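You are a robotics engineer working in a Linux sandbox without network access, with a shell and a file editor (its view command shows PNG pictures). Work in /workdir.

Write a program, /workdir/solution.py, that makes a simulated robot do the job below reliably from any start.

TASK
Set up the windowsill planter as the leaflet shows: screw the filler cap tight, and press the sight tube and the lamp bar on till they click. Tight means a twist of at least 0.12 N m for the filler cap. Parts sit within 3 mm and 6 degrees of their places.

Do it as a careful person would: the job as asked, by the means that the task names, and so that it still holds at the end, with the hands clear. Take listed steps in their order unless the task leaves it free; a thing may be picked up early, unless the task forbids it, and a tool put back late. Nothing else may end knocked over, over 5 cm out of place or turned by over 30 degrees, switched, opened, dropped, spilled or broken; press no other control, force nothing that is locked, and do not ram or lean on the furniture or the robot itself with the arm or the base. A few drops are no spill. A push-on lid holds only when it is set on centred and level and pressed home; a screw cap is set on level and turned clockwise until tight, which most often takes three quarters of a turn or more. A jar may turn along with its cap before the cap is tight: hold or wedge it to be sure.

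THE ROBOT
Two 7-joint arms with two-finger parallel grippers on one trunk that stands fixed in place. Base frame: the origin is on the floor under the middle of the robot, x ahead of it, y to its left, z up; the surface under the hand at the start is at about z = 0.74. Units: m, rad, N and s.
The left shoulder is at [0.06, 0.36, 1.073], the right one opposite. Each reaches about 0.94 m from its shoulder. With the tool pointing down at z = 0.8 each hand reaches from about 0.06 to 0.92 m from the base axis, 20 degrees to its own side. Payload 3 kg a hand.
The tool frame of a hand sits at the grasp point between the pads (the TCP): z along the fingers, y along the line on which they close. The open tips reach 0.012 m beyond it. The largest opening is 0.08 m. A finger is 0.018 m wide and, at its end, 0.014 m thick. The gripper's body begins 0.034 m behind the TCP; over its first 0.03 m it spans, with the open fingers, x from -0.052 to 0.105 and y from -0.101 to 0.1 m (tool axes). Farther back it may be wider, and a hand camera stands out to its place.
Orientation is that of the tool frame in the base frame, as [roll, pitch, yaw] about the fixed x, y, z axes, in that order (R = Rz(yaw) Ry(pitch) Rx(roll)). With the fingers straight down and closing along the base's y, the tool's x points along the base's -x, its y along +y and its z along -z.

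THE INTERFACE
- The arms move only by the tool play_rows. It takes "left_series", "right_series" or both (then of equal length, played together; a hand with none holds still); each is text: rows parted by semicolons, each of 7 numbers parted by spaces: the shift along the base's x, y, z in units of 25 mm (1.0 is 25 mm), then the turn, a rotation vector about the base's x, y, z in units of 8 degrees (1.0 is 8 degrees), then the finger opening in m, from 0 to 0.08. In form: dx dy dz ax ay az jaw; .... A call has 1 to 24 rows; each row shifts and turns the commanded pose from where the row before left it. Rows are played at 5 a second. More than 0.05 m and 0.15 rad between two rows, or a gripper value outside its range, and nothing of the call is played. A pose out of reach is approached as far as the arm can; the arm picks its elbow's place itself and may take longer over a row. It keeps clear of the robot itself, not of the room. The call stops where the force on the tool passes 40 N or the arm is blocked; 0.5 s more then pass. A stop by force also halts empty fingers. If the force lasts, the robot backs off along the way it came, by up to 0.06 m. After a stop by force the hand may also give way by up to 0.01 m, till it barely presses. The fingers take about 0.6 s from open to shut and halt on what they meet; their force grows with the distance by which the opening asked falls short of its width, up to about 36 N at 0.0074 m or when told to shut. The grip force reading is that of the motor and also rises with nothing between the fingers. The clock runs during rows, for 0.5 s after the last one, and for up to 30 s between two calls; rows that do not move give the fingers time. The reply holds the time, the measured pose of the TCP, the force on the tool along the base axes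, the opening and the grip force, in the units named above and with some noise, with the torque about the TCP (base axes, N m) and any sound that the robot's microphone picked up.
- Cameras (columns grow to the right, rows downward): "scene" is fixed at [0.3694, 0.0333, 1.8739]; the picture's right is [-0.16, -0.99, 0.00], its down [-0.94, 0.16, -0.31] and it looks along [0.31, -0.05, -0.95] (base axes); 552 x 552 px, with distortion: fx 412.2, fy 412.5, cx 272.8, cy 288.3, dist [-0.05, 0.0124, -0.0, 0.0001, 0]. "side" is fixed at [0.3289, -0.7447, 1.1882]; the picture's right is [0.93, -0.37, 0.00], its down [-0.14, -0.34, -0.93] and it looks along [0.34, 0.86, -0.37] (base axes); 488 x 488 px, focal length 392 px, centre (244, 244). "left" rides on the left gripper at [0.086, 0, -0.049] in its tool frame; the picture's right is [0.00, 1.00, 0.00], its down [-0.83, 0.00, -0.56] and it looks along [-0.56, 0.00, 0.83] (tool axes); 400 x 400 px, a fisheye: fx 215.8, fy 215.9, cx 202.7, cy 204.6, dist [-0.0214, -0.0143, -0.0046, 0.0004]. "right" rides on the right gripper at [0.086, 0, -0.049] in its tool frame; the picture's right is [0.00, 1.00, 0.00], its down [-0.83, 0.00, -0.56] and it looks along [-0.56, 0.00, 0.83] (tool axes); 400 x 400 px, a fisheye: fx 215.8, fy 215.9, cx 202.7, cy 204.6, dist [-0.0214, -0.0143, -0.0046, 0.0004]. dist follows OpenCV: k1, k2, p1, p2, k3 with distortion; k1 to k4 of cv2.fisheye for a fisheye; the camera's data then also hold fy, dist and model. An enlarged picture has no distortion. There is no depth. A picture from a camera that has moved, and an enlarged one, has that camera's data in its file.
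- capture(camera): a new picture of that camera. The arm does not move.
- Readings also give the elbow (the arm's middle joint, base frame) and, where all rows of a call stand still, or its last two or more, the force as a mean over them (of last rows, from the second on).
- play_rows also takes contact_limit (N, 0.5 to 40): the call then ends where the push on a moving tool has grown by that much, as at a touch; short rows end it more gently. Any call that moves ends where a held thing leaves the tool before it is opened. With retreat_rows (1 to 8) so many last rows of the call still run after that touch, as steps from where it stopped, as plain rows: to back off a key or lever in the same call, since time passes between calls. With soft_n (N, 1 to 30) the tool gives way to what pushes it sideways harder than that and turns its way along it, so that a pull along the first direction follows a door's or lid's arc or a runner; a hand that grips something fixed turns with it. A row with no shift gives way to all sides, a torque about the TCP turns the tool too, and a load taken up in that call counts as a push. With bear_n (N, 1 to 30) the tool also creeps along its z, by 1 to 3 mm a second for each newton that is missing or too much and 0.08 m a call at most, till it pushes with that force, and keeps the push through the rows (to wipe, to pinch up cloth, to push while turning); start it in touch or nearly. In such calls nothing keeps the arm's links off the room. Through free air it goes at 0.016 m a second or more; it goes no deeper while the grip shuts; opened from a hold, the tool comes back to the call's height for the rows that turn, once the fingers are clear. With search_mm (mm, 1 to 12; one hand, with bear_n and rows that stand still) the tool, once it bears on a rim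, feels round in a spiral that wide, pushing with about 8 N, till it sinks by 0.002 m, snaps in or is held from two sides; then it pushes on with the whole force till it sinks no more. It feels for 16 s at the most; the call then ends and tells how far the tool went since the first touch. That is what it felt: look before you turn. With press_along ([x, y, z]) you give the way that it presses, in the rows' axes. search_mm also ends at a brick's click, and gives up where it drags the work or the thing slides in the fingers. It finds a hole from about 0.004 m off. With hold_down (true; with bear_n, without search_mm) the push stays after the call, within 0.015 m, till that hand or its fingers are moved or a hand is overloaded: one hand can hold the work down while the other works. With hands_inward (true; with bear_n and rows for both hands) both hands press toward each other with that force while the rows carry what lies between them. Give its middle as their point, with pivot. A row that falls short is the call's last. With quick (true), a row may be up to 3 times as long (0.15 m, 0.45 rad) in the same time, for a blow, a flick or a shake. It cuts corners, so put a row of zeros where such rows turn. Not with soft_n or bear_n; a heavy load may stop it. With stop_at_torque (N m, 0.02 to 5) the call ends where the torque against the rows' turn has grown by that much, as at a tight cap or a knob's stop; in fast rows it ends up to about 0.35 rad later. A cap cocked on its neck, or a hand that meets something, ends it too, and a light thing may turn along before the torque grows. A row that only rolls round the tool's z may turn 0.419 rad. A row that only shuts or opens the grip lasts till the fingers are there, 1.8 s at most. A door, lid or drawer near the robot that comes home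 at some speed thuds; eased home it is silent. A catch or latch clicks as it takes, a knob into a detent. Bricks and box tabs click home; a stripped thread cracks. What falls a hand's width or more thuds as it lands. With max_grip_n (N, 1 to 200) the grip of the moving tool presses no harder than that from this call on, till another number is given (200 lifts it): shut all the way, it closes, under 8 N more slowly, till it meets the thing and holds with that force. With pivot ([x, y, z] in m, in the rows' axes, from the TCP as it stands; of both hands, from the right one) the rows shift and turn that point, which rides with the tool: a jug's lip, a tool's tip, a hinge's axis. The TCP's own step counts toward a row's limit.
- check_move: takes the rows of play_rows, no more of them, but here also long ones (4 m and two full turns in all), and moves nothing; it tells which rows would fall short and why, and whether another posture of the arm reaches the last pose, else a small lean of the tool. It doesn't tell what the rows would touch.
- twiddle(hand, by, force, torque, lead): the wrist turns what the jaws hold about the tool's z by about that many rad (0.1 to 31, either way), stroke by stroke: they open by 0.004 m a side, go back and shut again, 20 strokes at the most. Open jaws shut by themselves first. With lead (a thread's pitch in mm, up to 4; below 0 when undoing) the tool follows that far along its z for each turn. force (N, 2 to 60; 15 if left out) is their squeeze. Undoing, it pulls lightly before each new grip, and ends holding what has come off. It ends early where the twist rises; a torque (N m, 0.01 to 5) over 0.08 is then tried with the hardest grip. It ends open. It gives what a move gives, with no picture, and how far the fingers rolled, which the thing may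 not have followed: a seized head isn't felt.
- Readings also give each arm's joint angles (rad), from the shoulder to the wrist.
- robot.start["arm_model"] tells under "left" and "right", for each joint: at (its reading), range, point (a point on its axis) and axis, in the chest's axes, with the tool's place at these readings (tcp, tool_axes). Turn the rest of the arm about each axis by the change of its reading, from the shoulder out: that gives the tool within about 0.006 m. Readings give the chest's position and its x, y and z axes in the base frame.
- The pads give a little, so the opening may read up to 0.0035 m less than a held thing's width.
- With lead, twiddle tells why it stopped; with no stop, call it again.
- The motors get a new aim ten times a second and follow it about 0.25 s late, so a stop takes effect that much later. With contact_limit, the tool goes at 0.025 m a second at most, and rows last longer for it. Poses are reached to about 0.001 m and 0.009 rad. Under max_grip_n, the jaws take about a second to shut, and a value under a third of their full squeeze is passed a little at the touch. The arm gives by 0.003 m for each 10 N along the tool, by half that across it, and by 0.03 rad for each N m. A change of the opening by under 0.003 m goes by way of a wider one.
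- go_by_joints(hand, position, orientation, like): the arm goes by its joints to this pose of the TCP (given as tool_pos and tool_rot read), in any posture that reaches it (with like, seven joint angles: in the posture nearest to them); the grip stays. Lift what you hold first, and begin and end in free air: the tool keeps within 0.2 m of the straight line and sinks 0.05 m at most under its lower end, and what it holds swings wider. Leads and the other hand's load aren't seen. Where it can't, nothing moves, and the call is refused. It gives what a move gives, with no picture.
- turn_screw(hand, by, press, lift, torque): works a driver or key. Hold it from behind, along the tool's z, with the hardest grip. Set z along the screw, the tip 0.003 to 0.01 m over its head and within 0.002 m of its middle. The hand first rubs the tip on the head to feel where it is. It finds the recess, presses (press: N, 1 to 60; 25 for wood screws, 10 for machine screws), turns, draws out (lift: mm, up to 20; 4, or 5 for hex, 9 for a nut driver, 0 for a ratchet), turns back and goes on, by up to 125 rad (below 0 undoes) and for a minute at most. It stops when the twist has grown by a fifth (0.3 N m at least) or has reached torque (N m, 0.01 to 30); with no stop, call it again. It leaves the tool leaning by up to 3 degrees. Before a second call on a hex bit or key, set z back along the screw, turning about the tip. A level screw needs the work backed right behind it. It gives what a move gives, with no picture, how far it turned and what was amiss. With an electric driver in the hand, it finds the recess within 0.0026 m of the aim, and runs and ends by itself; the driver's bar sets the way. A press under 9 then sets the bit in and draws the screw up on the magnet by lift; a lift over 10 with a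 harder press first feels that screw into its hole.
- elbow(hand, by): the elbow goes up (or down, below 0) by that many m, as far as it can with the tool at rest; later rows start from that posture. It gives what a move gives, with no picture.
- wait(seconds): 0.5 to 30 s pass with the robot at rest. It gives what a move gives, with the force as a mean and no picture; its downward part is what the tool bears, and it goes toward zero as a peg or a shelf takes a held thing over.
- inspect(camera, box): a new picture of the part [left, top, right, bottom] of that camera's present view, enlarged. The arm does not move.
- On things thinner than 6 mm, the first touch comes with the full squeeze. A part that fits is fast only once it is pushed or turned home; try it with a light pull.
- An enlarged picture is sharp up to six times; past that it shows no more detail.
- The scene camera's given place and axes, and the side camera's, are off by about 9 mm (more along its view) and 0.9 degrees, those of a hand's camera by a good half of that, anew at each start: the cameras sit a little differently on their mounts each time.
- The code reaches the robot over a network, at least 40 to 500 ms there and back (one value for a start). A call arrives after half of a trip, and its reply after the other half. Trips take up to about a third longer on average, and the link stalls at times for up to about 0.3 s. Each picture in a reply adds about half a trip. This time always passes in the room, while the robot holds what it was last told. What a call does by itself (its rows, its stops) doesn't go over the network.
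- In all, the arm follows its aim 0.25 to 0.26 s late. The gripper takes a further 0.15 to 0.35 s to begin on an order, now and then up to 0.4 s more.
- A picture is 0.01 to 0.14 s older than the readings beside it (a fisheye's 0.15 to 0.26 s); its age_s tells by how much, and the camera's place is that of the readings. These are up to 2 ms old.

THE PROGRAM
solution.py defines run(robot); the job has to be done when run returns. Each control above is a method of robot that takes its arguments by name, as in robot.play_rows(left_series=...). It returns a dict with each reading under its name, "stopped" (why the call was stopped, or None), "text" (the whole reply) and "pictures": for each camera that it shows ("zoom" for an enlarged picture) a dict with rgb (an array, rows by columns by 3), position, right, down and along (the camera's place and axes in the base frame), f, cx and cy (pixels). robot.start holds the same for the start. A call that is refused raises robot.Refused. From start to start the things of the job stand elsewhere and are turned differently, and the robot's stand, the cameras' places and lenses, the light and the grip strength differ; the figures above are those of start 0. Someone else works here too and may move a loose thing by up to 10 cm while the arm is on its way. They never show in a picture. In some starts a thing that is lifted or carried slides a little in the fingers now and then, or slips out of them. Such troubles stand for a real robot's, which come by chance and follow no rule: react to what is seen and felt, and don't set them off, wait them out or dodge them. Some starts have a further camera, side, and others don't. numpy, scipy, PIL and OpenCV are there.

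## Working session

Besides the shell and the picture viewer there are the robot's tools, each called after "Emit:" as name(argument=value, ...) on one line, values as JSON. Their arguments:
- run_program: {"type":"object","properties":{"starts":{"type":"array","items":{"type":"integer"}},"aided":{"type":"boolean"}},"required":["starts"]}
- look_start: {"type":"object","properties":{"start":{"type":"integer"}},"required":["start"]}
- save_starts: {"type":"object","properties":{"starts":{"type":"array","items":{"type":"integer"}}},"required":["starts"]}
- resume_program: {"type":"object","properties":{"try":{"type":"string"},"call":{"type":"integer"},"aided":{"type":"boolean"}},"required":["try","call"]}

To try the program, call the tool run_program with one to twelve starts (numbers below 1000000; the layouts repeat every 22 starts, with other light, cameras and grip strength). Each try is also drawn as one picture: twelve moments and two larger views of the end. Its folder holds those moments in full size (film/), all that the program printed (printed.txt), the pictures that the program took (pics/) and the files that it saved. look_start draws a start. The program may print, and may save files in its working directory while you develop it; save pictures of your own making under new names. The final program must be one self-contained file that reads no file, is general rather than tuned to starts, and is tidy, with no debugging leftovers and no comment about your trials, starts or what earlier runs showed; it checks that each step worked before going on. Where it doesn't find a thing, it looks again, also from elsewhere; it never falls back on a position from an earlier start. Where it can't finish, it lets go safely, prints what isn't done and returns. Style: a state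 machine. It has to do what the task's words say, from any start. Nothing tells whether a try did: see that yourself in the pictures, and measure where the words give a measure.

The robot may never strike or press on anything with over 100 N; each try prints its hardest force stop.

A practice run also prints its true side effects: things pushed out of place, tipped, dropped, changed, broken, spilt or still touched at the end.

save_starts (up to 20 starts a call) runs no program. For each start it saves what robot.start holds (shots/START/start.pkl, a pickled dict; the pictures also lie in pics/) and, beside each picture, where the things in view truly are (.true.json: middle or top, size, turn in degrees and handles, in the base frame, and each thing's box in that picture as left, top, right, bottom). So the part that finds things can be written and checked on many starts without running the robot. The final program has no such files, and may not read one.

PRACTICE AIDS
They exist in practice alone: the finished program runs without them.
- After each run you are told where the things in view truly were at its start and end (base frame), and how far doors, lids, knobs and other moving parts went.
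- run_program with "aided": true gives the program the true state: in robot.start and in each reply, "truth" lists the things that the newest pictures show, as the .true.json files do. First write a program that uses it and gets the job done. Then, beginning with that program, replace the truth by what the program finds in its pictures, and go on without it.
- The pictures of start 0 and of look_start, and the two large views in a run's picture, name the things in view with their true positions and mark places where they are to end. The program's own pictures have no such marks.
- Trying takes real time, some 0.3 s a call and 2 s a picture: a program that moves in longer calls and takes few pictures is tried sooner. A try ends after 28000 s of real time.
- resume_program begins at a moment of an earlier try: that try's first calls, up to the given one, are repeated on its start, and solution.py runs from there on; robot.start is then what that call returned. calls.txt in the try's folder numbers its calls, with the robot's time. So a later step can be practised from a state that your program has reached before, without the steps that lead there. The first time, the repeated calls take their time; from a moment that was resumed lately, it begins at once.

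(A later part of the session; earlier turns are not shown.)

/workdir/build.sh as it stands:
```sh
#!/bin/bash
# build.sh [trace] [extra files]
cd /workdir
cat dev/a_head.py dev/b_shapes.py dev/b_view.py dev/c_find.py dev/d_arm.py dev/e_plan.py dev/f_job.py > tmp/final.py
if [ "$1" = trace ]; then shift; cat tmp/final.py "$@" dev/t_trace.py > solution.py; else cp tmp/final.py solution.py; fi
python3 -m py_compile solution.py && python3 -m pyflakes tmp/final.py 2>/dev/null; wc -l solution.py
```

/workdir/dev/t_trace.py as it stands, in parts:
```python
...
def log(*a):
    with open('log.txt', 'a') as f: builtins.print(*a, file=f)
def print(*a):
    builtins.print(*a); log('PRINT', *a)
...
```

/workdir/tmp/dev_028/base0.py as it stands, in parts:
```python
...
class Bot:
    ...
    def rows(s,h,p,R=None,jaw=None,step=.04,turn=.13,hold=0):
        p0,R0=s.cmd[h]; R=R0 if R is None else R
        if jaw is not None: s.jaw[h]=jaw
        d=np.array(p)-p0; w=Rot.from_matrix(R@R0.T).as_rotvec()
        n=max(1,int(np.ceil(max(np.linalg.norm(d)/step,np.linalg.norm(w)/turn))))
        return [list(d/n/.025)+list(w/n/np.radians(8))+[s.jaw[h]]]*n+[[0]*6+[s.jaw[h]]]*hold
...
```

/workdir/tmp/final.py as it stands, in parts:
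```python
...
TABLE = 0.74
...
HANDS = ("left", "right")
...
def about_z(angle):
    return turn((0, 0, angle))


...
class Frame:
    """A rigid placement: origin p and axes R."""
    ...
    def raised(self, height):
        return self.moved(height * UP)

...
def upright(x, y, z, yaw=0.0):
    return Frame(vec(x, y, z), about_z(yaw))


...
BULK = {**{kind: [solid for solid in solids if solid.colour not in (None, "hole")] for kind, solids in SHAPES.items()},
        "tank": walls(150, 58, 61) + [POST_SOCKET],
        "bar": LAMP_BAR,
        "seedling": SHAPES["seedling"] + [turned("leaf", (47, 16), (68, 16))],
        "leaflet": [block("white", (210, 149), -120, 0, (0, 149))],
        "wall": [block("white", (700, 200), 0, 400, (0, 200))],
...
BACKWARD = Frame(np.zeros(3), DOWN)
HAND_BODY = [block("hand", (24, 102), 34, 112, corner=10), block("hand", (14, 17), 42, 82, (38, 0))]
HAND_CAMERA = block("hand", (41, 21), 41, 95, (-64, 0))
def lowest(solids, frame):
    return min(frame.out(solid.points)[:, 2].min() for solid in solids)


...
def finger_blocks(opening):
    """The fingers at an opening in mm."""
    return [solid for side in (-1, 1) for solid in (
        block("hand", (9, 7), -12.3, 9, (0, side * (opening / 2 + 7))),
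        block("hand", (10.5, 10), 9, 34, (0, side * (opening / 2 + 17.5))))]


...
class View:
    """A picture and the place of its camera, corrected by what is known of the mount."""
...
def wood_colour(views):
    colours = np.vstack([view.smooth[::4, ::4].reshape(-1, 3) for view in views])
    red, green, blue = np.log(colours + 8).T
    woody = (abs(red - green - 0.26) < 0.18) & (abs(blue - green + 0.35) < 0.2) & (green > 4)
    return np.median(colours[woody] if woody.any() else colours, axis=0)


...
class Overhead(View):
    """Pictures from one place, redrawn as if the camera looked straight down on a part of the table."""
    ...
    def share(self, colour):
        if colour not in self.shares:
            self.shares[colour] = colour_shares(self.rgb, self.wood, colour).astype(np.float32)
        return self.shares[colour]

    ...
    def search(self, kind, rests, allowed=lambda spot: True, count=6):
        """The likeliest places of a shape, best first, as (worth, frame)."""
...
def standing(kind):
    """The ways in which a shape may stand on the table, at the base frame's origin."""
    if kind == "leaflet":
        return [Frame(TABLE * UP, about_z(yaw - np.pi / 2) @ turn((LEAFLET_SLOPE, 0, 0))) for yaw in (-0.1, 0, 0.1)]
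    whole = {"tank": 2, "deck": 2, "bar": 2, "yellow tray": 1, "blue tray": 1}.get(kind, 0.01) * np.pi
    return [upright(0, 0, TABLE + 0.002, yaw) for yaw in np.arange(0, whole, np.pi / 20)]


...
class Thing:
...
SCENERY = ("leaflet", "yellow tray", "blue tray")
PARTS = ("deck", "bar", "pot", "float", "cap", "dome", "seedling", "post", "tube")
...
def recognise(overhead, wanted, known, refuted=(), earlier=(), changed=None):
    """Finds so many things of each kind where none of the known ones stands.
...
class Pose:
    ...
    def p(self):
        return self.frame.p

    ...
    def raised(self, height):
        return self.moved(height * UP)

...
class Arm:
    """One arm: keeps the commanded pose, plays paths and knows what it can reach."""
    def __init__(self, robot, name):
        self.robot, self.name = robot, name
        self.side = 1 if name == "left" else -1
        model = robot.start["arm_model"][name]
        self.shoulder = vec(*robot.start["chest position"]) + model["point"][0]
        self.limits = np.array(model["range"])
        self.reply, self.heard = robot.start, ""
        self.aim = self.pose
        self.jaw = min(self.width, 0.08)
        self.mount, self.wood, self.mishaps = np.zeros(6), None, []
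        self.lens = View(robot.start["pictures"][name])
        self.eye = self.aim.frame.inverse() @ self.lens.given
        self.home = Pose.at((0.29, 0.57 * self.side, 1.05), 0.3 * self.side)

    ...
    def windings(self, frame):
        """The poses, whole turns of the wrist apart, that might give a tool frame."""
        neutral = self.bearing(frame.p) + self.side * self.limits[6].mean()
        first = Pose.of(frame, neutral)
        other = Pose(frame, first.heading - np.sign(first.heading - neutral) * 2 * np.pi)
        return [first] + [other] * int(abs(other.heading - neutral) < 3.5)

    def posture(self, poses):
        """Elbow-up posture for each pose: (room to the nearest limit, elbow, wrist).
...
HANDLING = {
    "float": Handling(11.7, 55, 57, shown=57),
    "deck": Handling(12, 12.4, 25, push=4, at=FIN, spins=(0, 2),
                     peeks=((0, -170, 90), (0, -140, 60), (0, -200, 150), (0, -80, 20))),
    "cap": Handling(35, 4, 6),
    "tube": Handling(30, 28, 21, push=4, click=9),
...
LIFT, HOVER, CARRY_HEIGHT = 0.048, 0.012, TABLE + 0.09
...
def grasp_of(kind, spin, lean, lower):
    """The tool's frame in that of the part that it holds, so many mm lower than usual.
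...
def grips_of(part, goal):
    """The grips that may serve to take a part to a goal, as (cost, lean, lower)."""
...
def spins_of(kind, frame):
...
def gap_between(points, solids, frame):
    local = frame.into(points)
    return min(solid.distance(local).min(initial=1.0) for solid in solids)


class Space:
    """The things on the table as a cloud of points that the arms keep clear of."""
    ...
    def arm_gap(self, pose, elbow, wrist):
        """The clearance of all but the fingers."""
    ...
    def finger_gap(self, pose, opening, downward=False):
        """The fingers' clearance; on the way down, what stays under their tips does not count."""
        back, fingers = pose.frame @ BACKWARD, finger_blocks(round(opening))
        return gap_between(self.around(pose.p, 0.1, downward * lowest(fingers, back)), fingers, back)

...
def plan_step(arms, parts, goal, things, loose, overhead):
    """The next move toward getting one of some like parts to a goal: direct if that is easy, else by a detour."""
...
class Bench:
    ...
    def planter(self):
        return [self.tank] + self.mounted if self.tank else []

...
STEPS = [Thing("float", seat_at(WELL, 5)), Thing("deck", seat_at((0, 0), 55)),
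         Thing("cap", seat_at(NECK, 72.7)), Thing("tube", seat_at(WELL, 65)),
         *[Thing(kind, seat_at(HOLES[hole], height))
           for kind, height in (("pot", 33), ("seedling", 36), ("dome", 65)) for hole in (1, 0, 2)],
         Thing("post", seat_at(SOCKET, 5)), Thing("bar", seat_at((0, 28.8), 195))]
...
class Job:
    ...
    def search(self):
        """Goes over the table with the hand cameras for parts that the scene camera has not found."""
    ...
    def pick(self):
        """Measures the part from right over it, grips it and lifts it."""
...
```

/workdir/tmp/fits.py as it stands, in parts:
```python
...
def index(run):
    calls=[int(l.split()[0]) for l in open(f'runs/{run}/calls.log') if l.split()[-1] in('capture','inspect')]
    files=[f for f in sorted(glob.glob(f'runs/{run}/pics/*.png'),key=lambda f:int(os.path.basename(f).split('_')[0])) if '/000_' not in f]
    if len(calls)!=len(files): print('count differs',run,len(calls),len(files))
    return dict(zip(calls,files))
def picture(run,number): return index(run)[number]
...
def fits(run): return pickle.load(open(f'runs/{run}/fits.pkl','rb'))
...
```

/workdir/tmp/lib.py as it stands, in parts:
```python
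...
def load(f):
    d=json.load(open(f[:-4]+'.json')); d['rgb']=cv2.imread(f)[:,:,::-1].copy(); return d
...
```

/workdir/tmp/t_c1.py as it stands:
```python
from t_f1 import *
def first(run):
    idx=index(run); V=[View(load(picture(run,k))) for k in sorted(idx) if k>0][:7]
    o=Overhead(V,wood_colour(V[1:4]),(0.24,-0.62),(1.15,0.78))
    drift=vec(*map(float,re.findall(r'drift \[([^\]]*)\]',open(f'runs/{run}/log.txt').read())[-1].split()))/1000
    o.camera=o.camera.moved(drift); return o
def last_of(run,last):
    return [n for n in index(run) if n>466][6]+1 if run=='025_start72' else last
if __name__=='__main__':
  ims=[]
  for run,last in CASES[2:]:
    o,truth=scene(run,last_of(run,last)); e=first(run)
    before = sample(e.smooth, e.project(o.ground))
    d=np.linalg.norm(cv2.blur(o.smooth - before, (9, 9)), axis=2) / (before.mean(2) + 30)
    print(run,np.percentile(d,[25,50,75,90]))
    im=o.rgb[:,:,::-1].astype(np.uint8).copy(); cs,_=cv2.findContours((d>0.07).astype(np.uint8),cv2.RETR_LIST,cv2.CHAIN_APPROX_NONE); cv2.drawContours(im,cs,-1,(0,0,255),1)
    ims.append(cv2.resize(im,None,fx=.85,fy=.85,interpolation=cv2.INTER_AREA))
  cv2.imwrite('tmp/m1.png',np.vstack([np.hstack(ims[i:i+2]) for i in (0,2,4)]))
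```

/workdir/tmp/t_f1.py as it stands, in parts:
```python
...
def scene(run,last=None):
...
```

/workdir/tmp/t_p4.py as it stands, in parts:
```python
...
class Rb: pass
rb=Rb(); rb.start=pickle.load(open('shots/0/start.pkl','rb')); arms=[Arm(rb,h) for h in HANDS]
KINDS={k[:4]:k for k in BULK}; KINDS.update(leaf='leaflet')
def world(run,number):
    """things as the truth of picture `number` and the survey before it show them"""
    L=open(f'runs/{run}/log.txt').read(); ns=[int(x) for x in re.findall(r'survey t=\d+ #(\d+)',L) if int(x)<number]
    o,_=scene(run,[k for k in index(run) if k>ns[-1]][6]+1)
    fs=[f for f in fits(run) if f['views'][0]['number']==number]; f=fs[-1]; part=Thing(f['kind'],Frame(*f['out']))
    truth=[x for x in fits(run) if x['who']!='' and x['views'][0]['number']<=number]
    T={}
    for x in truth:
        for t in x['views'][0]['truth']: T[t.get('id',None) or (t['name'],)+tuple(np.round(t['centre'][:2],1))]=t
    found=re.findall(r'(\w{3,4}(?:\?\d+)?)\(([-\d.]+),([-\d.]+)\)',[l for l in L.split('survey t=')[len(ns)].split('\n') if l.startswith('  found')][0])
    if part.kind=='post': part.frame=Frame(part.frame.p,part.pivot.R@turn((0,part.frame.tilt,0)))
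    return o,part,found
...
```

View /workdir/runs/028_start92/film.png

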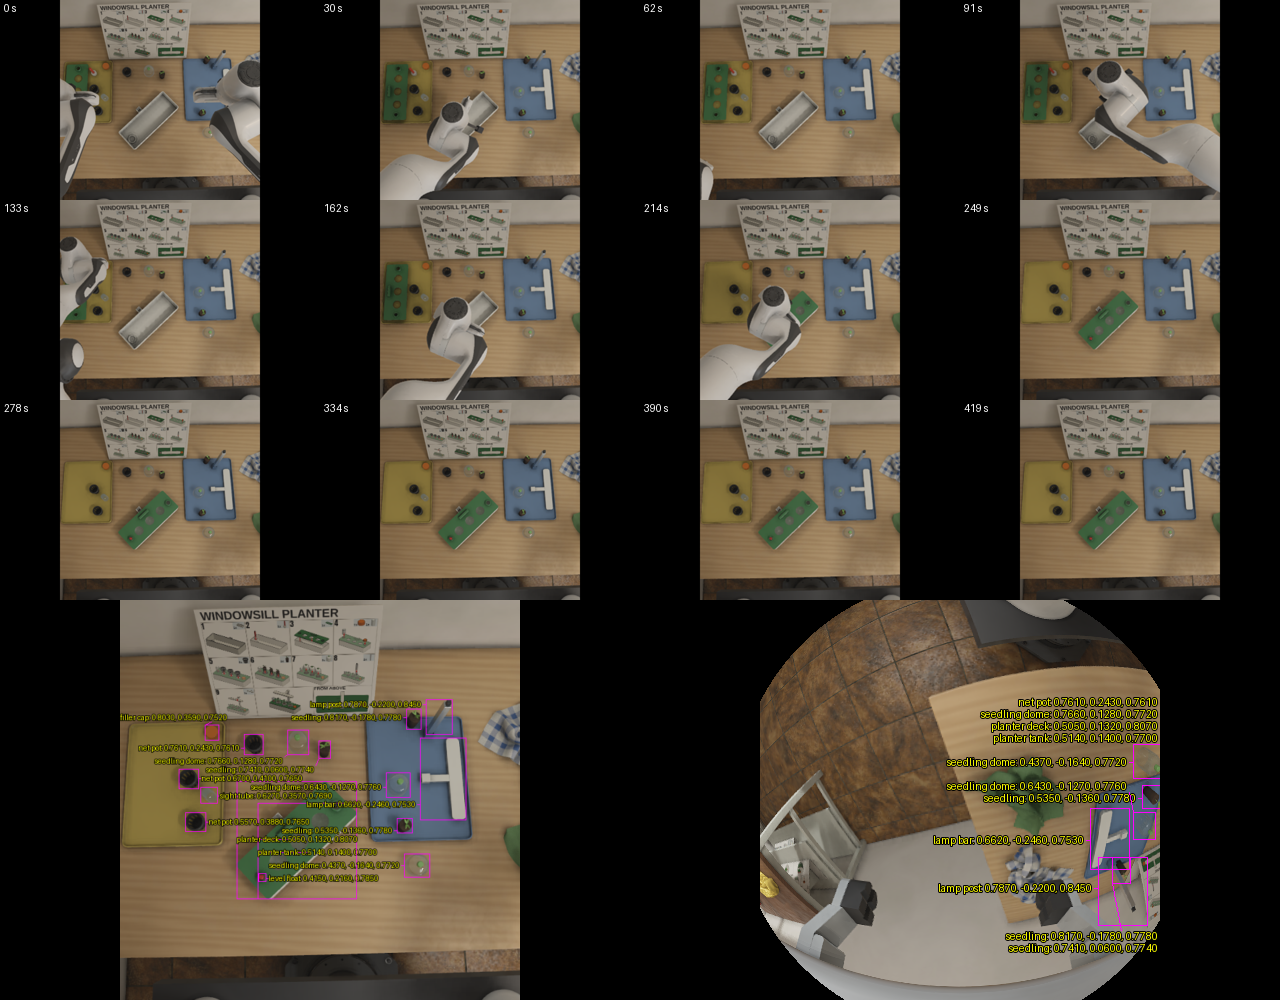

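```bash
cd /workdir; cat dev/c_find.py; cat tmp/fits.py | head -40
```

```text
# ---------------------------------------------------------------- finding by colour

# Ranges of log(red / green), log(blue / green) and log(brightness), each against the wood's.
COLOURS = {
    "white": ((-0.25, -0.08), (0.14, 0.33), (-0.25, 2)),
    "metal": ((-0.3, -0.08), (0.14, 0.42), (-0.4, 2)),
    "red": ((0.42, 2), (-0.02, 0.5), (-1.5, 1)),
    "orange": ((0.13, 0.48), (-0.7, -0.02), (-0.8, 0.6)),
    "green": ((-0.8, -0.35), (-0.3, 0.1), (-1.2, -0.1)),
    "leaf": ((-0.62, -0.28), (-0.45, -0.01), (-0.38, 0.7)),
    "dark": ((-0.27, 0.07), (0.06, 0.36), (-3, -0.36)),
    "yellow": ((-0.18, 0.04), (-0.5, -0.16), (-0.8, 0.4)),
    "wood": ((-0.08, 0.12), (-0.12, 0.1), (-0.7, 0.6)),
    "blue": ((-0.52, -0.27), (0.35, 0.65), (-0.7, 0.5)),
}
LEAFLET_SLOPE = np.radians(60)
HALF_TURN = upright(0, 0, 0, np.pi)


def patch_of_table(x, y, half):
    """The corners of a square on the table."""
    return np.array(list(itertools.product((x - half, x + half), (y - half, y + half), [TABLE])))


def wood_colour(views):
    colours = np.vstack([view.smooth[::4, ::4].reshape(-1, 3) for view in views])
    red, green, blue = np.log(colours + 8).T
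    woody = (abs(red - green - 0.26) < 0.18) & (abs(blue - green + 0.35) < 0.2) & (green > 4)
    return np.median(colours[woody] if woody.any() else colours, axis=0)


def colour_shares(colours, wood, name):
    """How well each colour belongs to the named class, from 0 to 1."""
    red, green, blue = np.moveaxis(np.log((colours + 8) / (wood + 8)), -1, 0)
    traits = red - green, blue - green, (red + green + blue) / 3
    if name == "clear":
        near = 1 - np.hypot(traits[0] + 0.22, traits[1] - 0.27) / 0.55
        rough = cv2.blur(np.abs(traits[2] - cv2.blur(traits[2], (11, 11))), (11, 11))
        return 2 * np.prod(np.clip([near, 2 - np.abs(traits[2] - 0.02) / 0.17, 2 - rough / 0.05], 0, 1), axis=0)
    inside = np.min([np.minimum(trait - low, high - trait) for trait, (low, high) in zip(traits, COLOURS[name])], 0)
    return np.clip(0.5 + inside / 0.06, 0, 1)


class Overhead(View):
    """Pictures from one place, redrawn as if the camera looked straight down on a part of the table."""

    def __init__(self, views, wood, low, high, grain=0.0015):
        eye = views[0].camera.p
        xs, ys = (np.arange(high[i], low[i], -grain) for i in (0, 1))
        ground = np.stack(np.broadcast_arrays(xs[:, None], ys[None], TABLE), -1)
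        rgb = np.full(ground.shape, wood, np.float32)
        self.covered = np.zeros(ground.shape[:2], bool)
        for view in views:
            seen = view.visible(ground, 0.008)
            rgb[seen] = sample(view.rgb, view.project(ground))[seen]
            self.covered |= seen
        super().__init__(dict(rgb=rgb, position=eye, right=(0, -1, 0), down=(-1, 0, 0), along=-UP,
                              f=(eye[2] - TABLE) / grain,
                              cx=(ys[0] - eye[1]) / grain + 0.5, cy=(xs[0] - eye[0]) / grain + 0.5))
        self.wood, self.ground, self.grain, self.shares = wood, ground, grain, {}

    def share(self, colour):
        if colour not in self.shares:
            self.shares[colour] = colour_shares(self.rgb, self.wood, colour).astype(np.float32)
        return self.shares[colour]

    def bare(self, points):
        """Whether nothing but wood is seen under and around some points."""
        outward = unit((points - points.mean(0)) * (1, 1, 0))
        flat = np.vstack([points + margin * outward for margin in (0, 0.015, 0.03)]) * (1, 1, 0) + TABLE * UP
        return sample(self.share("wood") * self.covered, self.project(flat)[None]).mean() > 0.95

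    def change_since(self, earlier):
        """A test of whether the table looks different round a spot."""
        ratio = np.log((self.smooth + 30) / (sample(earlier.smooth, earlier.project(self.ground)) + 30))
        spotty = np.linalg.norm(cv2.blur(ratio, (9, 9)) - cv2.blur(ratio, (61, 61)), axis=2)
        nearby = cv2.dilate(spotty, np.ones((21, 21)))
        return lambda spot: sample(nearby, self.project(vec(*spot[:2], TABLE + 0.01))[None, None]).item() > 0.06

    def layer(self, colour, z, coarse):
        """A colour class as it would lie at height z, on every coarse-th point of the ground."""
        share = cv2.blur(self.share(colour), (coarse | 1, coarse | 1))
        return sample(share, self.project(self.ground[::coarse, ::coarse] + (z - TABLE) * UP))

    def response(self, solids, rest, coarse):
        """For each ground point, how well the colours say that the shape rests there like that."""
        grain = self.grain * coarse
        reach = max(np.abs(rest.out(solid.points)[:, :2]).max() for solid in solids)
        band = int(round((0.007 + 0.06 * reach) / grain))
        middle = int(reach / grain) + band + 2
        stencil = np.zeros((2 * middle + 1,) * 2, np.uint8)
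        colours = sorted({solid.colour for solid in solids} & {"clear", *COLOURS} - {"metal" * (rest.tilt < 1)})
        heights = {colour: [] for colour in colours}
        marks = {None: 99, "hole": 0, **{colour: mark for mark, colour in enumerate(colours, 1)}}
        for solid in sorted(solids, key=lambda solid: ((solid.colour == "hole") - (solid.colour is None), solid.high)):
            points = rest.out(solid.points)
            hull = cv2.convexHull(np.int32(16 * (middle - points[:, 1::-1] / grain)))
            cv2.fillConvexPoly(stencil, hull, marks.get(solid.colour, 0), shift=4)
            heights.get(solid.colour, []).append(points[:, 2].mean())
        answers = []
        for colour in colours:
            inner = np.float32(stencil == marks[colour])
            outer = cv2.dilate(inner, cv2.getStructuringElement(cv2.MORPH_ELLIPSE, (2 * band + 1,) * 2)) - inner
            outer[stencil == marks[None]] = 0
            if inner.any() and (colour != "clear" or len(colours) == 1):
                answers.append(cv2.filter2D(self.layer(colour, np.mean(heights[colour]), coarse), -1,
                                            inner / inner.sum() - outer / outer.sum()))
        return np.mean(answers, 0)

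    def search(self, kind, rests, allowed=lambda spot: True, count=6):
        """The likeliest places of a shape, best first, as (worth, frame)."""
        solids = SHAPES[kind]
        span = max(solid.half.max() for solid in solids if solid.colour)
        coarse = 4 if span > 0.05 else 1
        answers = np.array([self.response(solids, rest, coarse) for rest in rests])
        ground = self.ground[::coarse, ::coarse] * (1, 1, 0)
        rim = int(0.02 / self.grain / coarse)
        best = np.pad(answers.max(0)[rim:-rim, rim:-rim], rim)
        peaks = np.argwhere((best == cv2.dilate(best, np.ones((9, 9)))) & (best > 0.12))
        clutter = cv2.blur(np.linalg.norm(self.edge_field(1), axis=2), (41, 41)) if kind == "tube" else 0 * best
        slack, swivel = 0.008 + 0.08 * span, 0.09 * (len(rests) > 1)
        found = []
        for row, column in sorted(peaks.tolist(), key=lambda peak: -best[tuple(peak)])[:200]:
            frame = rests[answers[:, row, column].argmax()].moved(ground[row, column])
            if len(found) < count and allowed(ground[row, column]):
                guesses = [frame, frame @ HALF_TURN] if kind in ("tank", "deck") else [frame]
                if kind == "dome":
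                    guesses = [rest.moved(ground[row, column]) for rest in rests]
                frame, edges = max((match(self, solids, guess, freedoms(guess, x=slack, y=slack, yaw=swivel))
                                    for guess in guesses), key=lambda answer: answer[1])
                found.append((edges + best[row, column] - 1.2 * max(clutter[row, column] - 0.5, 0), frame))
        return sorted(found, key=lambda entry: -entry[0])


def standing(kind):
    """The ways in which a shape may stand on the table, at the base frame's origin."""
    if kind == "leaflet":
        return [Frame(TABLE * UP, about_z(yaw - np.pi / 2) @ turn((LEAFLET_SLOPE, 0, 0))) for yaw in (-0.1, 0, 0.1)]
    whole = {"tank": 2, "deck": 2, "bar": 2, "yellow tray": 1, "blue tray": 1}.get(kind, 0.01) * np.pi
    return [upright(0, 0, TABLE + 0.002, yaw) for yaw in np.arange(0, whole, np.pi / 20)]


def resting(kind, axes, spot=np.zeros(3)):
    """The frame with these axes in which a part rests on the table with its middle over a spot."""
    frame = Frame((spot - axes @ MIDDLE[kind]) * (1, 1, 0), axes)
    return frame.raised(TABLE + 0.001 - lowest(BULK[kind], frame))


def fallen(kind):
    """The further ways in which a part may rest after a fall: on its side or, if it is flat, on other things."""
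    if kind in LYING:
        yaws = np.arange(0, 2 * np.pi, np.pi / (30 if kind == "post" else 12))
        return [resting(kind, about_z(yaw) @ turn((0, LYING[kind], 0))) for yaw in yaws]
    return [rest.raised(0.06) for rest in standing(kind)]


@dataclass(eq=False)
class Thing:
    kind: str
    frame: Frame
    doubtful: bool = False      # it has turned up in a new place, and it is not yet known how it rests there

    @property
    def skin(self):
        return self.frame.out(SKIN[self.kind])

    @property
    def middle(self):
        return self.frame.out(MIDDLE[self.kind])

    @property
    def lying(self):
        return self.frame.tilt > 1

    @property
    def pivot(self):
        """A level frame in its middle, with x along the thing if that lies on its side."""
        return upright(*self.middle, np.arctan2(*self.frame.R[1::-1, 2]) * self.lying)

    def near(self, point, margin):
        """Whether a point lies over or under the thing, or within a margin of that."""
        hull = cv2.convexHull(self.skin[:, :2].astype(np.float32))
        return cv2.pointPolygonTest(hull, (float(point[0]), float(point[1])), True) > -margin


# In the order of searching: the plainest things first.
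SCENERY = ("leaflet", "yellow tray", "blue tray")
PARTS = ("deck", "bar", "pot", "float", "cap", "dome", "seedling", "post", "tube")
SOUGHT = PARTS[:2] + SCENERY + PARTS[2:]


def rests_near(part):
    """The frames in which a part that may have fallen can truly rest, where it was seen from afar."""
    kind, spot, tilts = part.kind, part.middle, (0.08, 0.17, 0.28, 0.42)
    if kind in LYING and kind != "post":
        return [resting(kind, rest.R, spot) for rest in standing(kind) + fallen(kind)]
    axes = [part.pivot.R[:, 1], -part.pivot.R[:, 1]] if part.lying else [about_z(i * np.pi / 4)[0] for i in range(8)]
    leans = [np.zeros(3)] + [tilt * axis for tilt in tilts for axis in axes]
    return [resting(kind, turn(lean) @ part.frame.R, spot).raised(height)
            for lean in leans for height in ((0, 0.012, 0.03, 0.055) if norm(lean) < 0.1 else (0,))]


def recognise(overhead, wanted, known, refuted=(), earlier=(), changed=None):
    """Finds so many things of each kind where none of the known ones stands.

    A place counts for more where such a thing stood earlier, and for less where a closer look refuted one.
    changed tells the spots to which a part may have been moved or have fallen.
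    """
    things, missing, leftover = list(known), Counter(wanted), []

    def free(spot):
        solid = (thing for thing in things if thing.kind in PARTS + ("tank", "leaflet"))
        return spot[0] < 1.02 and not any(thing.near(spot, 0.008) for thing in solid)

    def options(kind, rests, allowed):
        many = 25 if kind in ("tube", "post") else 3 * wanted[kind] + 2
        for worth, frame in overhead.search(kind, rests, allowed, many):
            thing = Thing(kind, frame)
            familiar = any(other.kind == kind and norm(other.frame.p - frame.p) < 0.015
                           and max(other.frame.tilt, frame.tilt) < 0.03 for other in earlier)
            doubts = sum(other.kind == kind and norm(other.middle - thing.middle) < 0.025 for other in refuted)
            thing.doubtful = bool(changed) and kind in PARTS and not familiar
            yield worth + 0.4 * (familiar - doubts), thing, allowed

    def take(candidates, least):
        for worth, thing, allowed in sorted(candidates, key=lambda option: -option[0]):
            if worth > least and missing[thing.kind] and thing not in things and allowed(thing.middle):
                things.append(thing)
                missing[thing.kind] -= 1

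    for kind in (kind for kind in SOUGHT if wanted[kind]):
        found = list(options(kind, standing(kind), free if "tray" not in kind else lambda spot: True))
        take(found, 1.3 if changed and kind in PARTS else 0.9)
        leftover += found
    if changed:
        leftover = [(worth + 0.1 * changed(thing.middle) - 0.1, thing, allowed) for worth, thing, allowed in leftover]
        for kind in (kind for kind in PARTS if missing[kind]):
            found = options(kind, fallen(kind), (lambda spot: changed(spot) and free(spot)) if kind in LYING else changed)
            leftover += [(worth - 0.1, thing, allowed) for worth, thing, allowed in found]
        take(leftover, 0.8)
    return things[len(known):]
from lib import *
def solid(d):
    s=Solid(d['colour'],1000*d['half'],1000*d['corner'],1000*d['profile'],1000*d['at']); return s
@functools.cache
def index(run):
    calls=[int(l.split()[0]) for l in open(f'runs/{run}/calls.log') if l.split()[-1] in('capture','inspect')]
    files=[f for f in sorted(glob.glob(f'runs/{run}/pics/*.png'),key=lambda f:int(os.path.basename(f).split('_')[0])) if '/000_' not in f]
    if len(calls)!=len(files): print('count differs',run,len(calls),len(files))
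    return dict(zip(calls,files))
def picture(run,number): return index(run)[number]
def view(run,v,mount=None):
    p=dict(v['meta']); p['rgb']=cv2.imread(picture(run,v['number']))[:,:,::-1].copy()
    V=View(p,v['mount'] if mount is None else mount); V.screens=[(solid(s),Frame(*f)) for s,f in v['screens']]; V.truth=v['truth']; V.number=v['number']; return V
def fits(run): return pickle.load(open(f'runs/{run}/fits.pkl','rb'))
def get(run,number,who=None,kind=None):
    for f in fits(run):
        if f['views'][0]['number']==number and (not who or f['who']==who) and (not kind or f['kind']==kind):
            return [view(run,v) for v in f['views']],[solid(s) for s in f['solids']],Frame(*f['frame']),f['ways'],f['slack'],Frame(*f['out']),f
def nearest(truth,kind,p): return min([t for t in truth if kind_of(t)==kind],key=lambda t:norm((vec(*t['centre'])-p)[:2]))
def sheet(ims,cols,out='tmp/m1.png',size=400):
    ims=[cv2.resize(i,(size,size),interpolation=cv2.INTER_AREA) for i in ims]; ims+=[np.zeros_like(ims[0])]*(-len(ims)%cols)
    cv2.imwrite(out,np.vstack([np.hstack(ims[i:i+cols]) for i in range(0,len(ims),cols)]))
```

```bash
cd /workdir; for r in runs/02[4-8]_*; do echo -n "$r: "; grep "  found" $r/log.txt | grep -o "leaf([^)]*)" | sort | uniq -c | tr '\n' ' '; echo; done
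```

```text
runs/024_start44:      13 leaf(0.90,0.14)       1 leaf(0.91,0.13) 
runs/024_start48:      13 leaf(0.84,0.14)       1 leaf(0.86,0.16) 
runs/024_start49:      13 leaf(0.85,0.04)       1 leaf(0.86,0.05) 
runs/024_start51:       2 leaf(0.84,0.08)       1 leaf(0.85,0.09) 
runs/024_start53:      13 leaf(0.85,0.09)       1 leaf(0.87,0.11) 
runs/024_start55:       2 leaf(0.90,0.08) 
runs/024_start58:       1 leaf(0.95,0.07) 
runs/024_start59:       1 leaf(0.85,0.00) 
runs/024_start60:      13 leaf(0.84,0.04)       1 leaf(0.87,0.05) 
runs/024_start61:       1 leaf(0.90,0.05) 
runs/024_start64:      13 leaf(0.90,0.14)       1 leaf(0.91,0.13) 
runs/024_start65:       3 leaf(0.84,0.03)      10 leaf(0.84,0.04)       1 leaf(0.86,0.03) 
runs/025_start66:       1 leaf(0.93,0.14) 
runs/025_start67:       1 leaf(0.84,0.13) 
runs/025_start68:      14 leaf(0.85,0.08)       1 leaf(0.85,0.09) 
runs/025_start69:       1 leaf(0.83,0.03)      14 leaf(0.85,0.03) 
runs/025_start72:       1 leaf(0.90,0.11)      14 leaf(0.91,0.10) 
runs/025_start74:       1 leaf(0.85,0.16)       8 leaf(0.86,0.14) 
runs/025_start76:       1 leaf(0.83,0.02)      14 leaf(0.85,0.04) 
runs/025_start78:       1 leaf(0.87,-0.02)       1 leaf(0.90,-0.03) 
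runs/025_start79:       5 leaf(0.85,0.03)       1 leaf(0.86,0.03) 
runs/025_start80:       1 leaf(0.93,0.02) 
runs/025_start82:       1 leaf(0.85,0.03) 
runs/025_start83:       1 leaf(0.90,0.04) 
runs/026_start66:       1 leaf(0.93,0.14) 
runs/026_start67:       1 leaf(0.84,0.13) 
runs/026_start79:       4 leaf(0.85,0.03) 
runs/026_start82:       1 leaf(0.85,0.03) 
runs/027_start84:      13 leaf(0.84,0.09)       1 leaf(0.86,0.08) 
runs/027_start85:      14 leaf(0.85,0.21)       1 leaf(0.86,0.20) 
runs/027_start87:       1 leaf(0.84,0.02)      11 leaf(0.85,0.03) 
runs/027_start90:       5 leaf(0.85,0.08)       2 leaf(0.85,0.09)       1 leaf(0.86,0.08) 
runs/028_start106:       2 leaf(0.84,0.08)       1 leaf(0.87,0.07) 
runs/028_start107:       7 leaf(0.86,0.19)       1 leaf(0.86,0.20) 
runs/028_start68:       1 leaf(0.85,0.09) 
runs/028_start69:       1 leaf(0.83,0.03) 
runs/028_start72:       1 leaf(0.90,0.11)       1 leaf(0.91,0.10) 
runs/028_start74:       1 leaf(0.85,0.16) 
runs/028_start86:       1 leaf(0.90,0.13)       1 leaf(0.91,0.14) 
runs/028_start88:       1 leaf(0.87,0.14) 
runs/028_start89:       1 leaf(0.84,0.12) 
runs/028_start91:       1 leaf(0.84,0.02)       1 leaf(0.86,0.04) 
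runs/028_start92:       7 leaf(0.86,0.13)       1 leaf(1.00,-0.30) 
runs/028_start93:       1 leaf(0.85,0.05) 
```

```bash
cd /workdir; ./build.sh >/dev/null; cat tmp/lib.py | head -20; cat > tmp/t_l1.py <<'EOF'
from t_c1 import *
run='028_start92'
idx=index(run); V=[View(load(picture(run,k))) for k in sorted(idx) if k>0][:7]
o=Overhead(V,wood_colour(V[1:4]),(0.24,-0.62),(1.15,0.78))
for w,f in o.search('leaflet',standing('leaflet'),count=8): print('%.2f'%w,f.p,f.yaw)
fixed=recognise(o,Counter(SCENERY),[]); print([(t.kind,t.frame.p) for t in fixed])
o2,_=scene(run,98)
for w,f in o2.search('leaflet',standing('leaflet'),count=8): print('%.2f'%w,f.p,f.yaw)
ims=[o.rgb[:,:,::-1].astype(np.uint8),np.repeat((255*o.share('white'))[:,:,None],3,2).astype(np.uint8),o2.rgb[:,:,::-1].astype(np.uint8),np.repeat((255*o2.share('white'))[:,:,None],3,2).astype(np.uint8)]
cv2.imwrite('tmp/m1.png',cv2.resize(np.vstack([np.hstack(ims[:2]),np.hstack(ims[2:])]),None,fx=.7,fy=.7,interpolation=cv2.INTER_AREA))
EOF
cd tmp; export OMP_NUM_THREADS=1; timeout 300 python3 t_l1.py
```

```text
import pickle,glob,json,sys,time,os
os.chdir('/workdir'); sys.path.insert(0,'tmp')
from mont import mont
for _f in sorted(glob.glob('dev/[a-f]_*.py')): exec(compile(open(_f).read(),_f,'exec'))
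np.set_printoptions(suppress=True,precision=2,linewidth=170)
SETS={22:'019',34:'020',36:'020',38:'020',43:'020'}
def data(s):
    D=pickle.load(open(f'runs/{SETS[s]}_start{s}/data.pkl','rb'))
    for d in D: d['pic']['rgb']=cv2.imdecode(d['jpg'],1)
    return D
def load(f):
    d=json.load(open(f[:-4]+'.json')); d['rgb']=cv2.imread(f)[:,:,::-1].copy(); return d
def kind_of(t): return t['name'].split()[-1]
def true_frame(t):
    f=upright(*t['centre'][:2],t['foot_top_z'][0],np.radians(t['yaw']))
    return f@Frame(vec(0,-.0126,0)) if kind_of(t)=='tank' else f
def draw(v,items,k=2):
    im=cv2.resize(v.rgb[:,:,::-1].astype(np.uint8),None,fx=k,fy=k,interpolation=cv2.INTER_CUBIC)
    for solids,f in items:
        for u in outline(v,solids,f)[1]: cv2.circle(im,tuple(np.round(((u+.5)*k-.5)*16).astype(int).tolist()),10,(0,255,255),-1,cv2.LINE_AA,4)
1.26 [ 1.   -0.3   0.74] -1.609367755366325
1.21 [0.84 0.14 0.74] -1.5579391839377537
0.91 [0.84 0.29 0.74] -1.5579391839377537
0.87 [1.01 0.6  0.74] -1.609367755366325
0.85 [0.86 0.14 0.74] -1.6479391839377537
0.81 [0.95 0.16 0.74] -1.5807963267948968
0.79 [0.94 0.12 0.74] -1.5707963267948966
0.66 [1.04 0.4  0.74] -1.509367755366325
[('leaflet', array([ 1.  , -0.3 ,  0.74])), ('yellow tray', array([0.66, 0.47, 0.74])), ('blue tray', array([ 0.66, -0.19,  0.74]))]
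1.25 [ 1.05 -0.31  0.74] -1.5707963267948966
1.23 [0.86 0.13 0.74] -1.5707963267948966
0.87 [0.87 0.14 0.74] -1.6479391839377537
0.81 [0.96 0.17 0.74] -1.6065106125091824
0.76 [1.05 0.6  0.74] -1.5579391839377537
0.66 [1.07 0.42 0.74] -1.4450820410806107
0.63 [1.06 0.46 0.74] -1.4707963267948965
0.57 [1.05 0.53 0.74] -1.5965106125091824
```

View /workdir/tmp/m1.png

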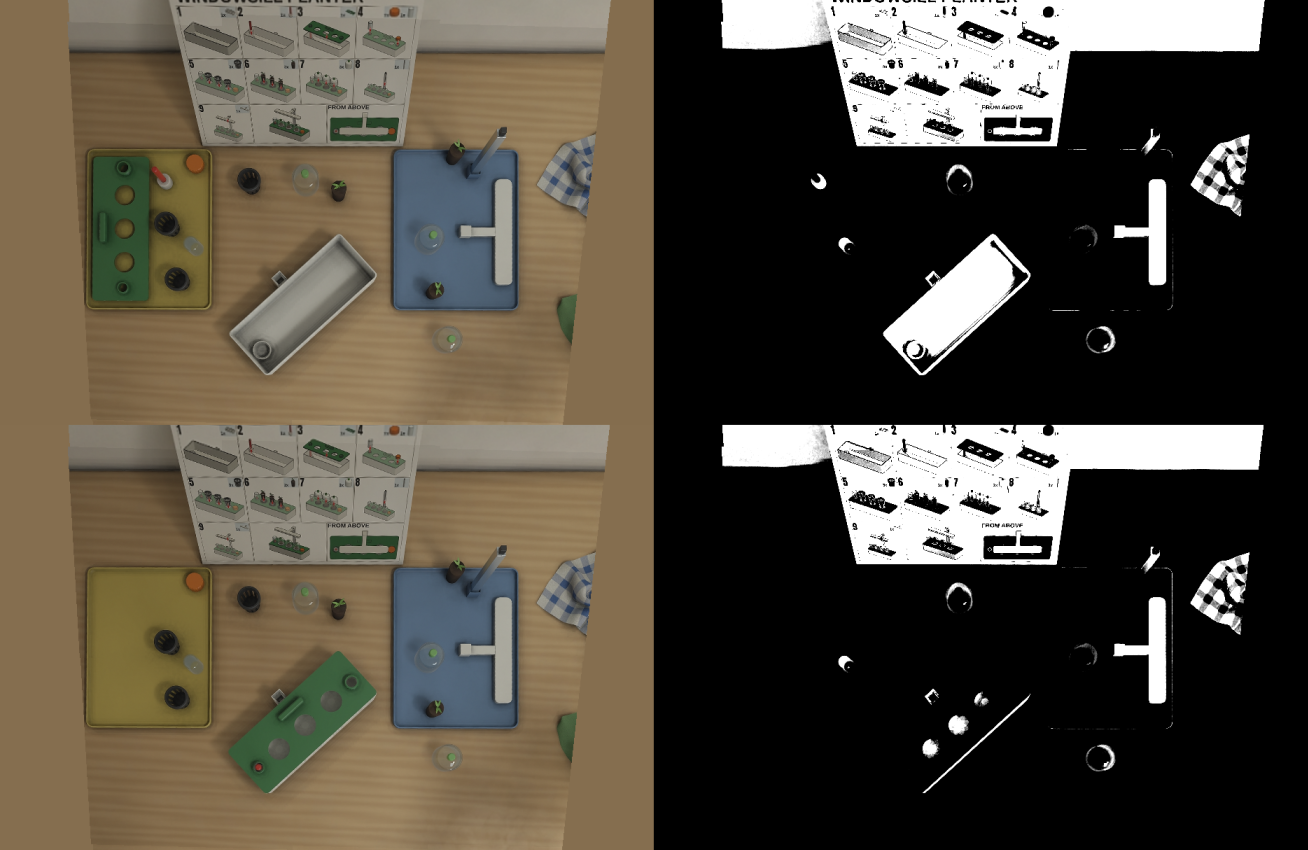

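```bash
cd /workdir; cat > tmp/t_p6.py <<'EOF'
from t_c1 import *
class Rb: pass
rb=Rb(); rb.start=pickle.load(open('shots/0/start.pkl','rb')); arms=[Arm(rb,h) for h in HANDS]
KINDS={k[:4]:k for k in BULK}; KINDS.update(leaf='leaflet')
def world(run,which):
    L=open(f'runs/{run}/log.txt').read(); ns=[int(x) for x in re.findall(r'survey t=\d+ #(\d+)',L)]
    rb.start['arm_model']=rb.start['arm_model']
    o,_=scene(run,[k for k in index(run) if k>ns[which]][6]+1)
    found=re.findall(r'(\w{3,4}(?:\?\d+)?)\(([-\d.]+),([-\d.]+)\)',[l for l in L.split('survey t=')[which+1].split('\n') if l.startswith('  found')][0])
    tf=[f for f in fits(run) if f['kind']=='tank' and f['views'][0]['number']<ns[which]][-1]; tank=Thing('tank',Frame(*tf['out'])); tank.frame=upright(*tank.frame.p[:2],TABLE,tank.frame.yaw)
    i=[k for k,*_ in found].index('tank'); planter=[tank]; st=list(STEPS)
    for k,*_ in found[i+1:]:
        s=next(s for s in st if s.kind==KINDS[k]); st.remove(s); planter.append(Thing(s.kind,tank.frame@s.frame))
    things=recognise(o,Counter(s.kind for s in st)+Counter(SCENERY),planter)
    loose=[t for t in things if t.kind in PARTS]; fixed=[t for t in things if t.kind in SCENERY]
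    fixed.append(Thing('wall',upright([t for t in fixed if t.kind=='leaflet'][0].frame.p[0]+.19,0,TABLE,-np.pi/2)))
    return o,planter,loose,fixed,st
def breakdown(part,things,grips=None,top=6):
    sp=Space([t for t in things if t is not part]); own=Space([part]); rows=[]
    for cost,lean,lower in grips or grips_of(part,part.frame):
      for arm in arms:
        for spin in spins_of(part.kind,part.frame):
          for pose in arm.windings(part.frame@grasp_of(part.kind,spin,lean,lower)):
            room,el,wr=arm.posture([pose,pose.raised(LIFT)]); op=round(HANDLING[part.kind].width+7); back=pose.frame@BACKWARD
            if room.min()<-0.05: continue
            g=dict(room=room.min()-.002,finger=sp.finger_gap(pose,op,True),floor=lowest(finger_blocks(op),back)-lowest(BULK[part.kind],part.frame)+.004,
                   body=gap_between(sp.points,HAND_BODY,back)-.002,cam=gap_between(sp.points,[HAND_CAMERA],back)-.002,table=lowest(HAND_BODY+[HAND_CAMERA],back)-TABLE-.01,arm=sp.arm_gap(pose,el[0],wr[0])-.002,own=own.arm_gap(pose,el[0],wr[0])+.002)
            rows.append((sum(min(v-.002,0) for v in g.values())+.01*min(g.values()),lean,lower,arm.name[0],spin,pose.heading,g))
    for r in sorted(rows,key=lambda r:-r[0])[:top]: print('   %.4f lean %.2f lower %d %s spin %.2f h %.1f'%r[:6],{k:round(1000*v,1) for k,v in r[6].items()})
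def steps(o,planter,loose,fixed,st):
    goal=planter[0].frame@st[0].frame; things=fixed+loose+planter; out=''; t0=time.time()
    for _ in range(4):
        P=plan_step(arms,[p for p in loose if p.kind==st[0].kind],goal,things,loose,o)
        if not P: out+=' NONE'; break
        lean=lambda p:-np.arcsin((about_z(-p.heading)@p.frame.R)[0,2])
        out+=' [%s %s w%.1f h%.1f lean%+.2f open%d -> h%.1f lean%+.2f %s (%.2f,%.2f) t%d]'%(P.part.kind,P.arm.name[0],P.worth,P.pick.heading,lean(P.pick),P.opening,P.place.heading,lean(P.place),P.purpose,*P.goal.p[:2],np.degrees(P.goal.tilt))
        P.part.frame=P.goal
        if P.purpose=='seat': break
    print(out,'%.0fs'%(time.time()-t0),flush=True)
if __name__=='__main__':
  for a in sys.argv[1:]:
    run,which=a.split(':'); W=world(run,int(which)); o,planter,loose,fixed,st=W
    print([(t.kind,t.frame.p[:2].round(3).tolist(),round(t.frame.yaw,2)) for t in fixed]); np.set_printoptions(precision=4)
    for part in [p for p in loose if p.kind==st[0].kind]:
        print(part.kind,part.frame.p); breakdown(part,fixed+loose+planter)
    steps(*W)
EOF
cd tmp; export OMP_NUM_THREADS=1; timeout 500 python3 t_p6.py 028_start92:1 028_start107:2; grep -i "filler cap\|tray" ../runs/028_start92/printed.txt | head -3
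```

```text
[('leaflet', [0.863, 0.126], -1.57), ('yellow tray', [0.672, 0.461], -0.0), ('blue tray', [0.67, -0.194], -0.0), ('wall', [1.053, 0.0], -1.57)]
cap [0.8095 0.36   0.742 ]
   -0.0020 lean 0.00 lower 0 l spin 0.00 h -0.0 {'room': np.float64(28.0), 'finger': np.float64(0.0), 'floor': np.float64(8.0), 'body': np.float64(9.6), 'cam': np.float64(24.4), 'table': np.float64(42.3), 'arm': np.float64(9.6), 'own': np.float64(36.3)}
   -0.0020 lean 0.00 lower 0 l spin 0.17 h 0.2 {'room': np.float64(28.0), 'finger': np.float64(0.0), 'floor': np.float64(8.0), 'body': np.float64(20.8), 'cam': np.float64(36.7), 'table': np.float64(42.3), 'arm': np.float64(20.8), 'own': np.float64(36.3)}
   -0.0020 lean 0.00 lower 0 l spin 0.35 h 0.3 {'room': np.float64(28.0), 'finger': np.float64(0.0), 'floor': np.float64(8.0), 'body': np.float64(24.9), 'cam': np.float64(44.3), 'table': np.float64(42.3), 'arm': np.float64(24.9), 'own': np.float64(36.3)}
   -0.0020 lean 0.00 lower 0 l spin 0.52 h 0.5 {'room': np.float64(28.0), 'finger': np.float64(0.0), 'floor': np.float64(8.0), 'body': np.float64(14.6), 'cam': np.float64(38.0), 'table': np.float64(42.3), 'arm': np.float64(14.6), 'own': np.float64(36.3)}
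   -0.0020 lean 0.00 lower 0 l spin 0.70 h 0.7 {'room': np.float64(28.0), 'finger': np.float64(0.0), 'floor': np.float64(8.0), 'body': np.float64(4.5), 'cam': np.float64(22.4), 'table': np.float64(42.3), 'arm': np.float64(4.5), 'own': np.float64(36.3)}
   -0.0020 lean 0.00 lower 0 l spin 1.75 h 1.7 {'room': np.float64(16.2), 'finger': np.float64(0.0), 'floor': np.float64(8.0), 'body': np.float64(12.2), 'cam': np.float64(24.4), 'table': np.float64(42.3), 'arm': np.float64(12.2), 'own': np.float64(36.3)}
 NONE 7s
[('leaflet', [0.857, 0.195], -1.58), ('yellow tray', [0.672, 0.51], -0.0), ('blue tray', [0.668, -0.136], -0.0), ('wall', [1.047, 0.0], -1.57)]
dome [ 0.9655 -0.1367  0.742 ]
   -0.0230 lean 0.88 lower 0 r spin 3.32 h 3.3 {'room': np.float64(-20.8), 'finger': np.float64(74.6), 'floor': np.float64(58.2), 'body': np.float64(23.3), 'cam': np.float64(46.7), 'table': np.float64(47.7), 'arm': np.float64(23.3), 'own': np.float64(37.5)}
   -0.0233 lean 0.88 lower 0 r spin 3.49 h 3.5 {'room': np.float64(-21.1), 'finger': np.float64(70.9), 'floor': np.float64(58.2), 'body': np.float64(31.7), 'cam': np.float64(44.7), 'table': np.float64(47.7), 'arm': np.float64(31.7), 'own': np.float64(37.5)}
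   -0.0250 lean 0.88 lower 0 r spin 3.14 h 3.1 {'room': np.float64(-22.7), 'finger': np.float64(77.8), 'floor': np.float64(58.2), 'body': np.float64(16.7), 'cam': np.float64(49.8), 'table': np.float64(47.7), 'arm': np.float64(16.7), 'own': np.float64(37.5)}
   -0.0278 lean -0.75 lower 0 r spin 0.17 h 0.2 {'room': np.float64(-25.6), 'finger': np.float64(73.7), 'floor': np.float64(58.2), 'body': np.float64(23.0), 'cam': np.float64(23.6), 'table': np.float64(19.8), 'arm': np.float64(19.8), 'own': np.float64(23.8)}
   -0.0281 lean -0.75 lower 0 r spin 0.35 h 0.3 {'room': np.float64(-25.9), 'finger': np.float64(70.2), 'floor': np.float64(58.2), 'body': np.float64(28.5), 'cam': np.float64(24.7), 'table': np.float64(19.8), 'arm': np.float64(19.8), 'own': np.float64(23.8)}
   -0.0286 lean 0.88 lower 0 r spin 2.97 h 3.0 {'room': np.float64(-26.3), 'finger': np.float64(74.8), 'floor': np.float64(58.2), 'body': np.float64(6.7), 'cam': np.float64(46.9), 'table': np.float64(47.7), 'arm': np.float64(6.7), 'own': np.float64(37.5)}
 NONE 3s
```

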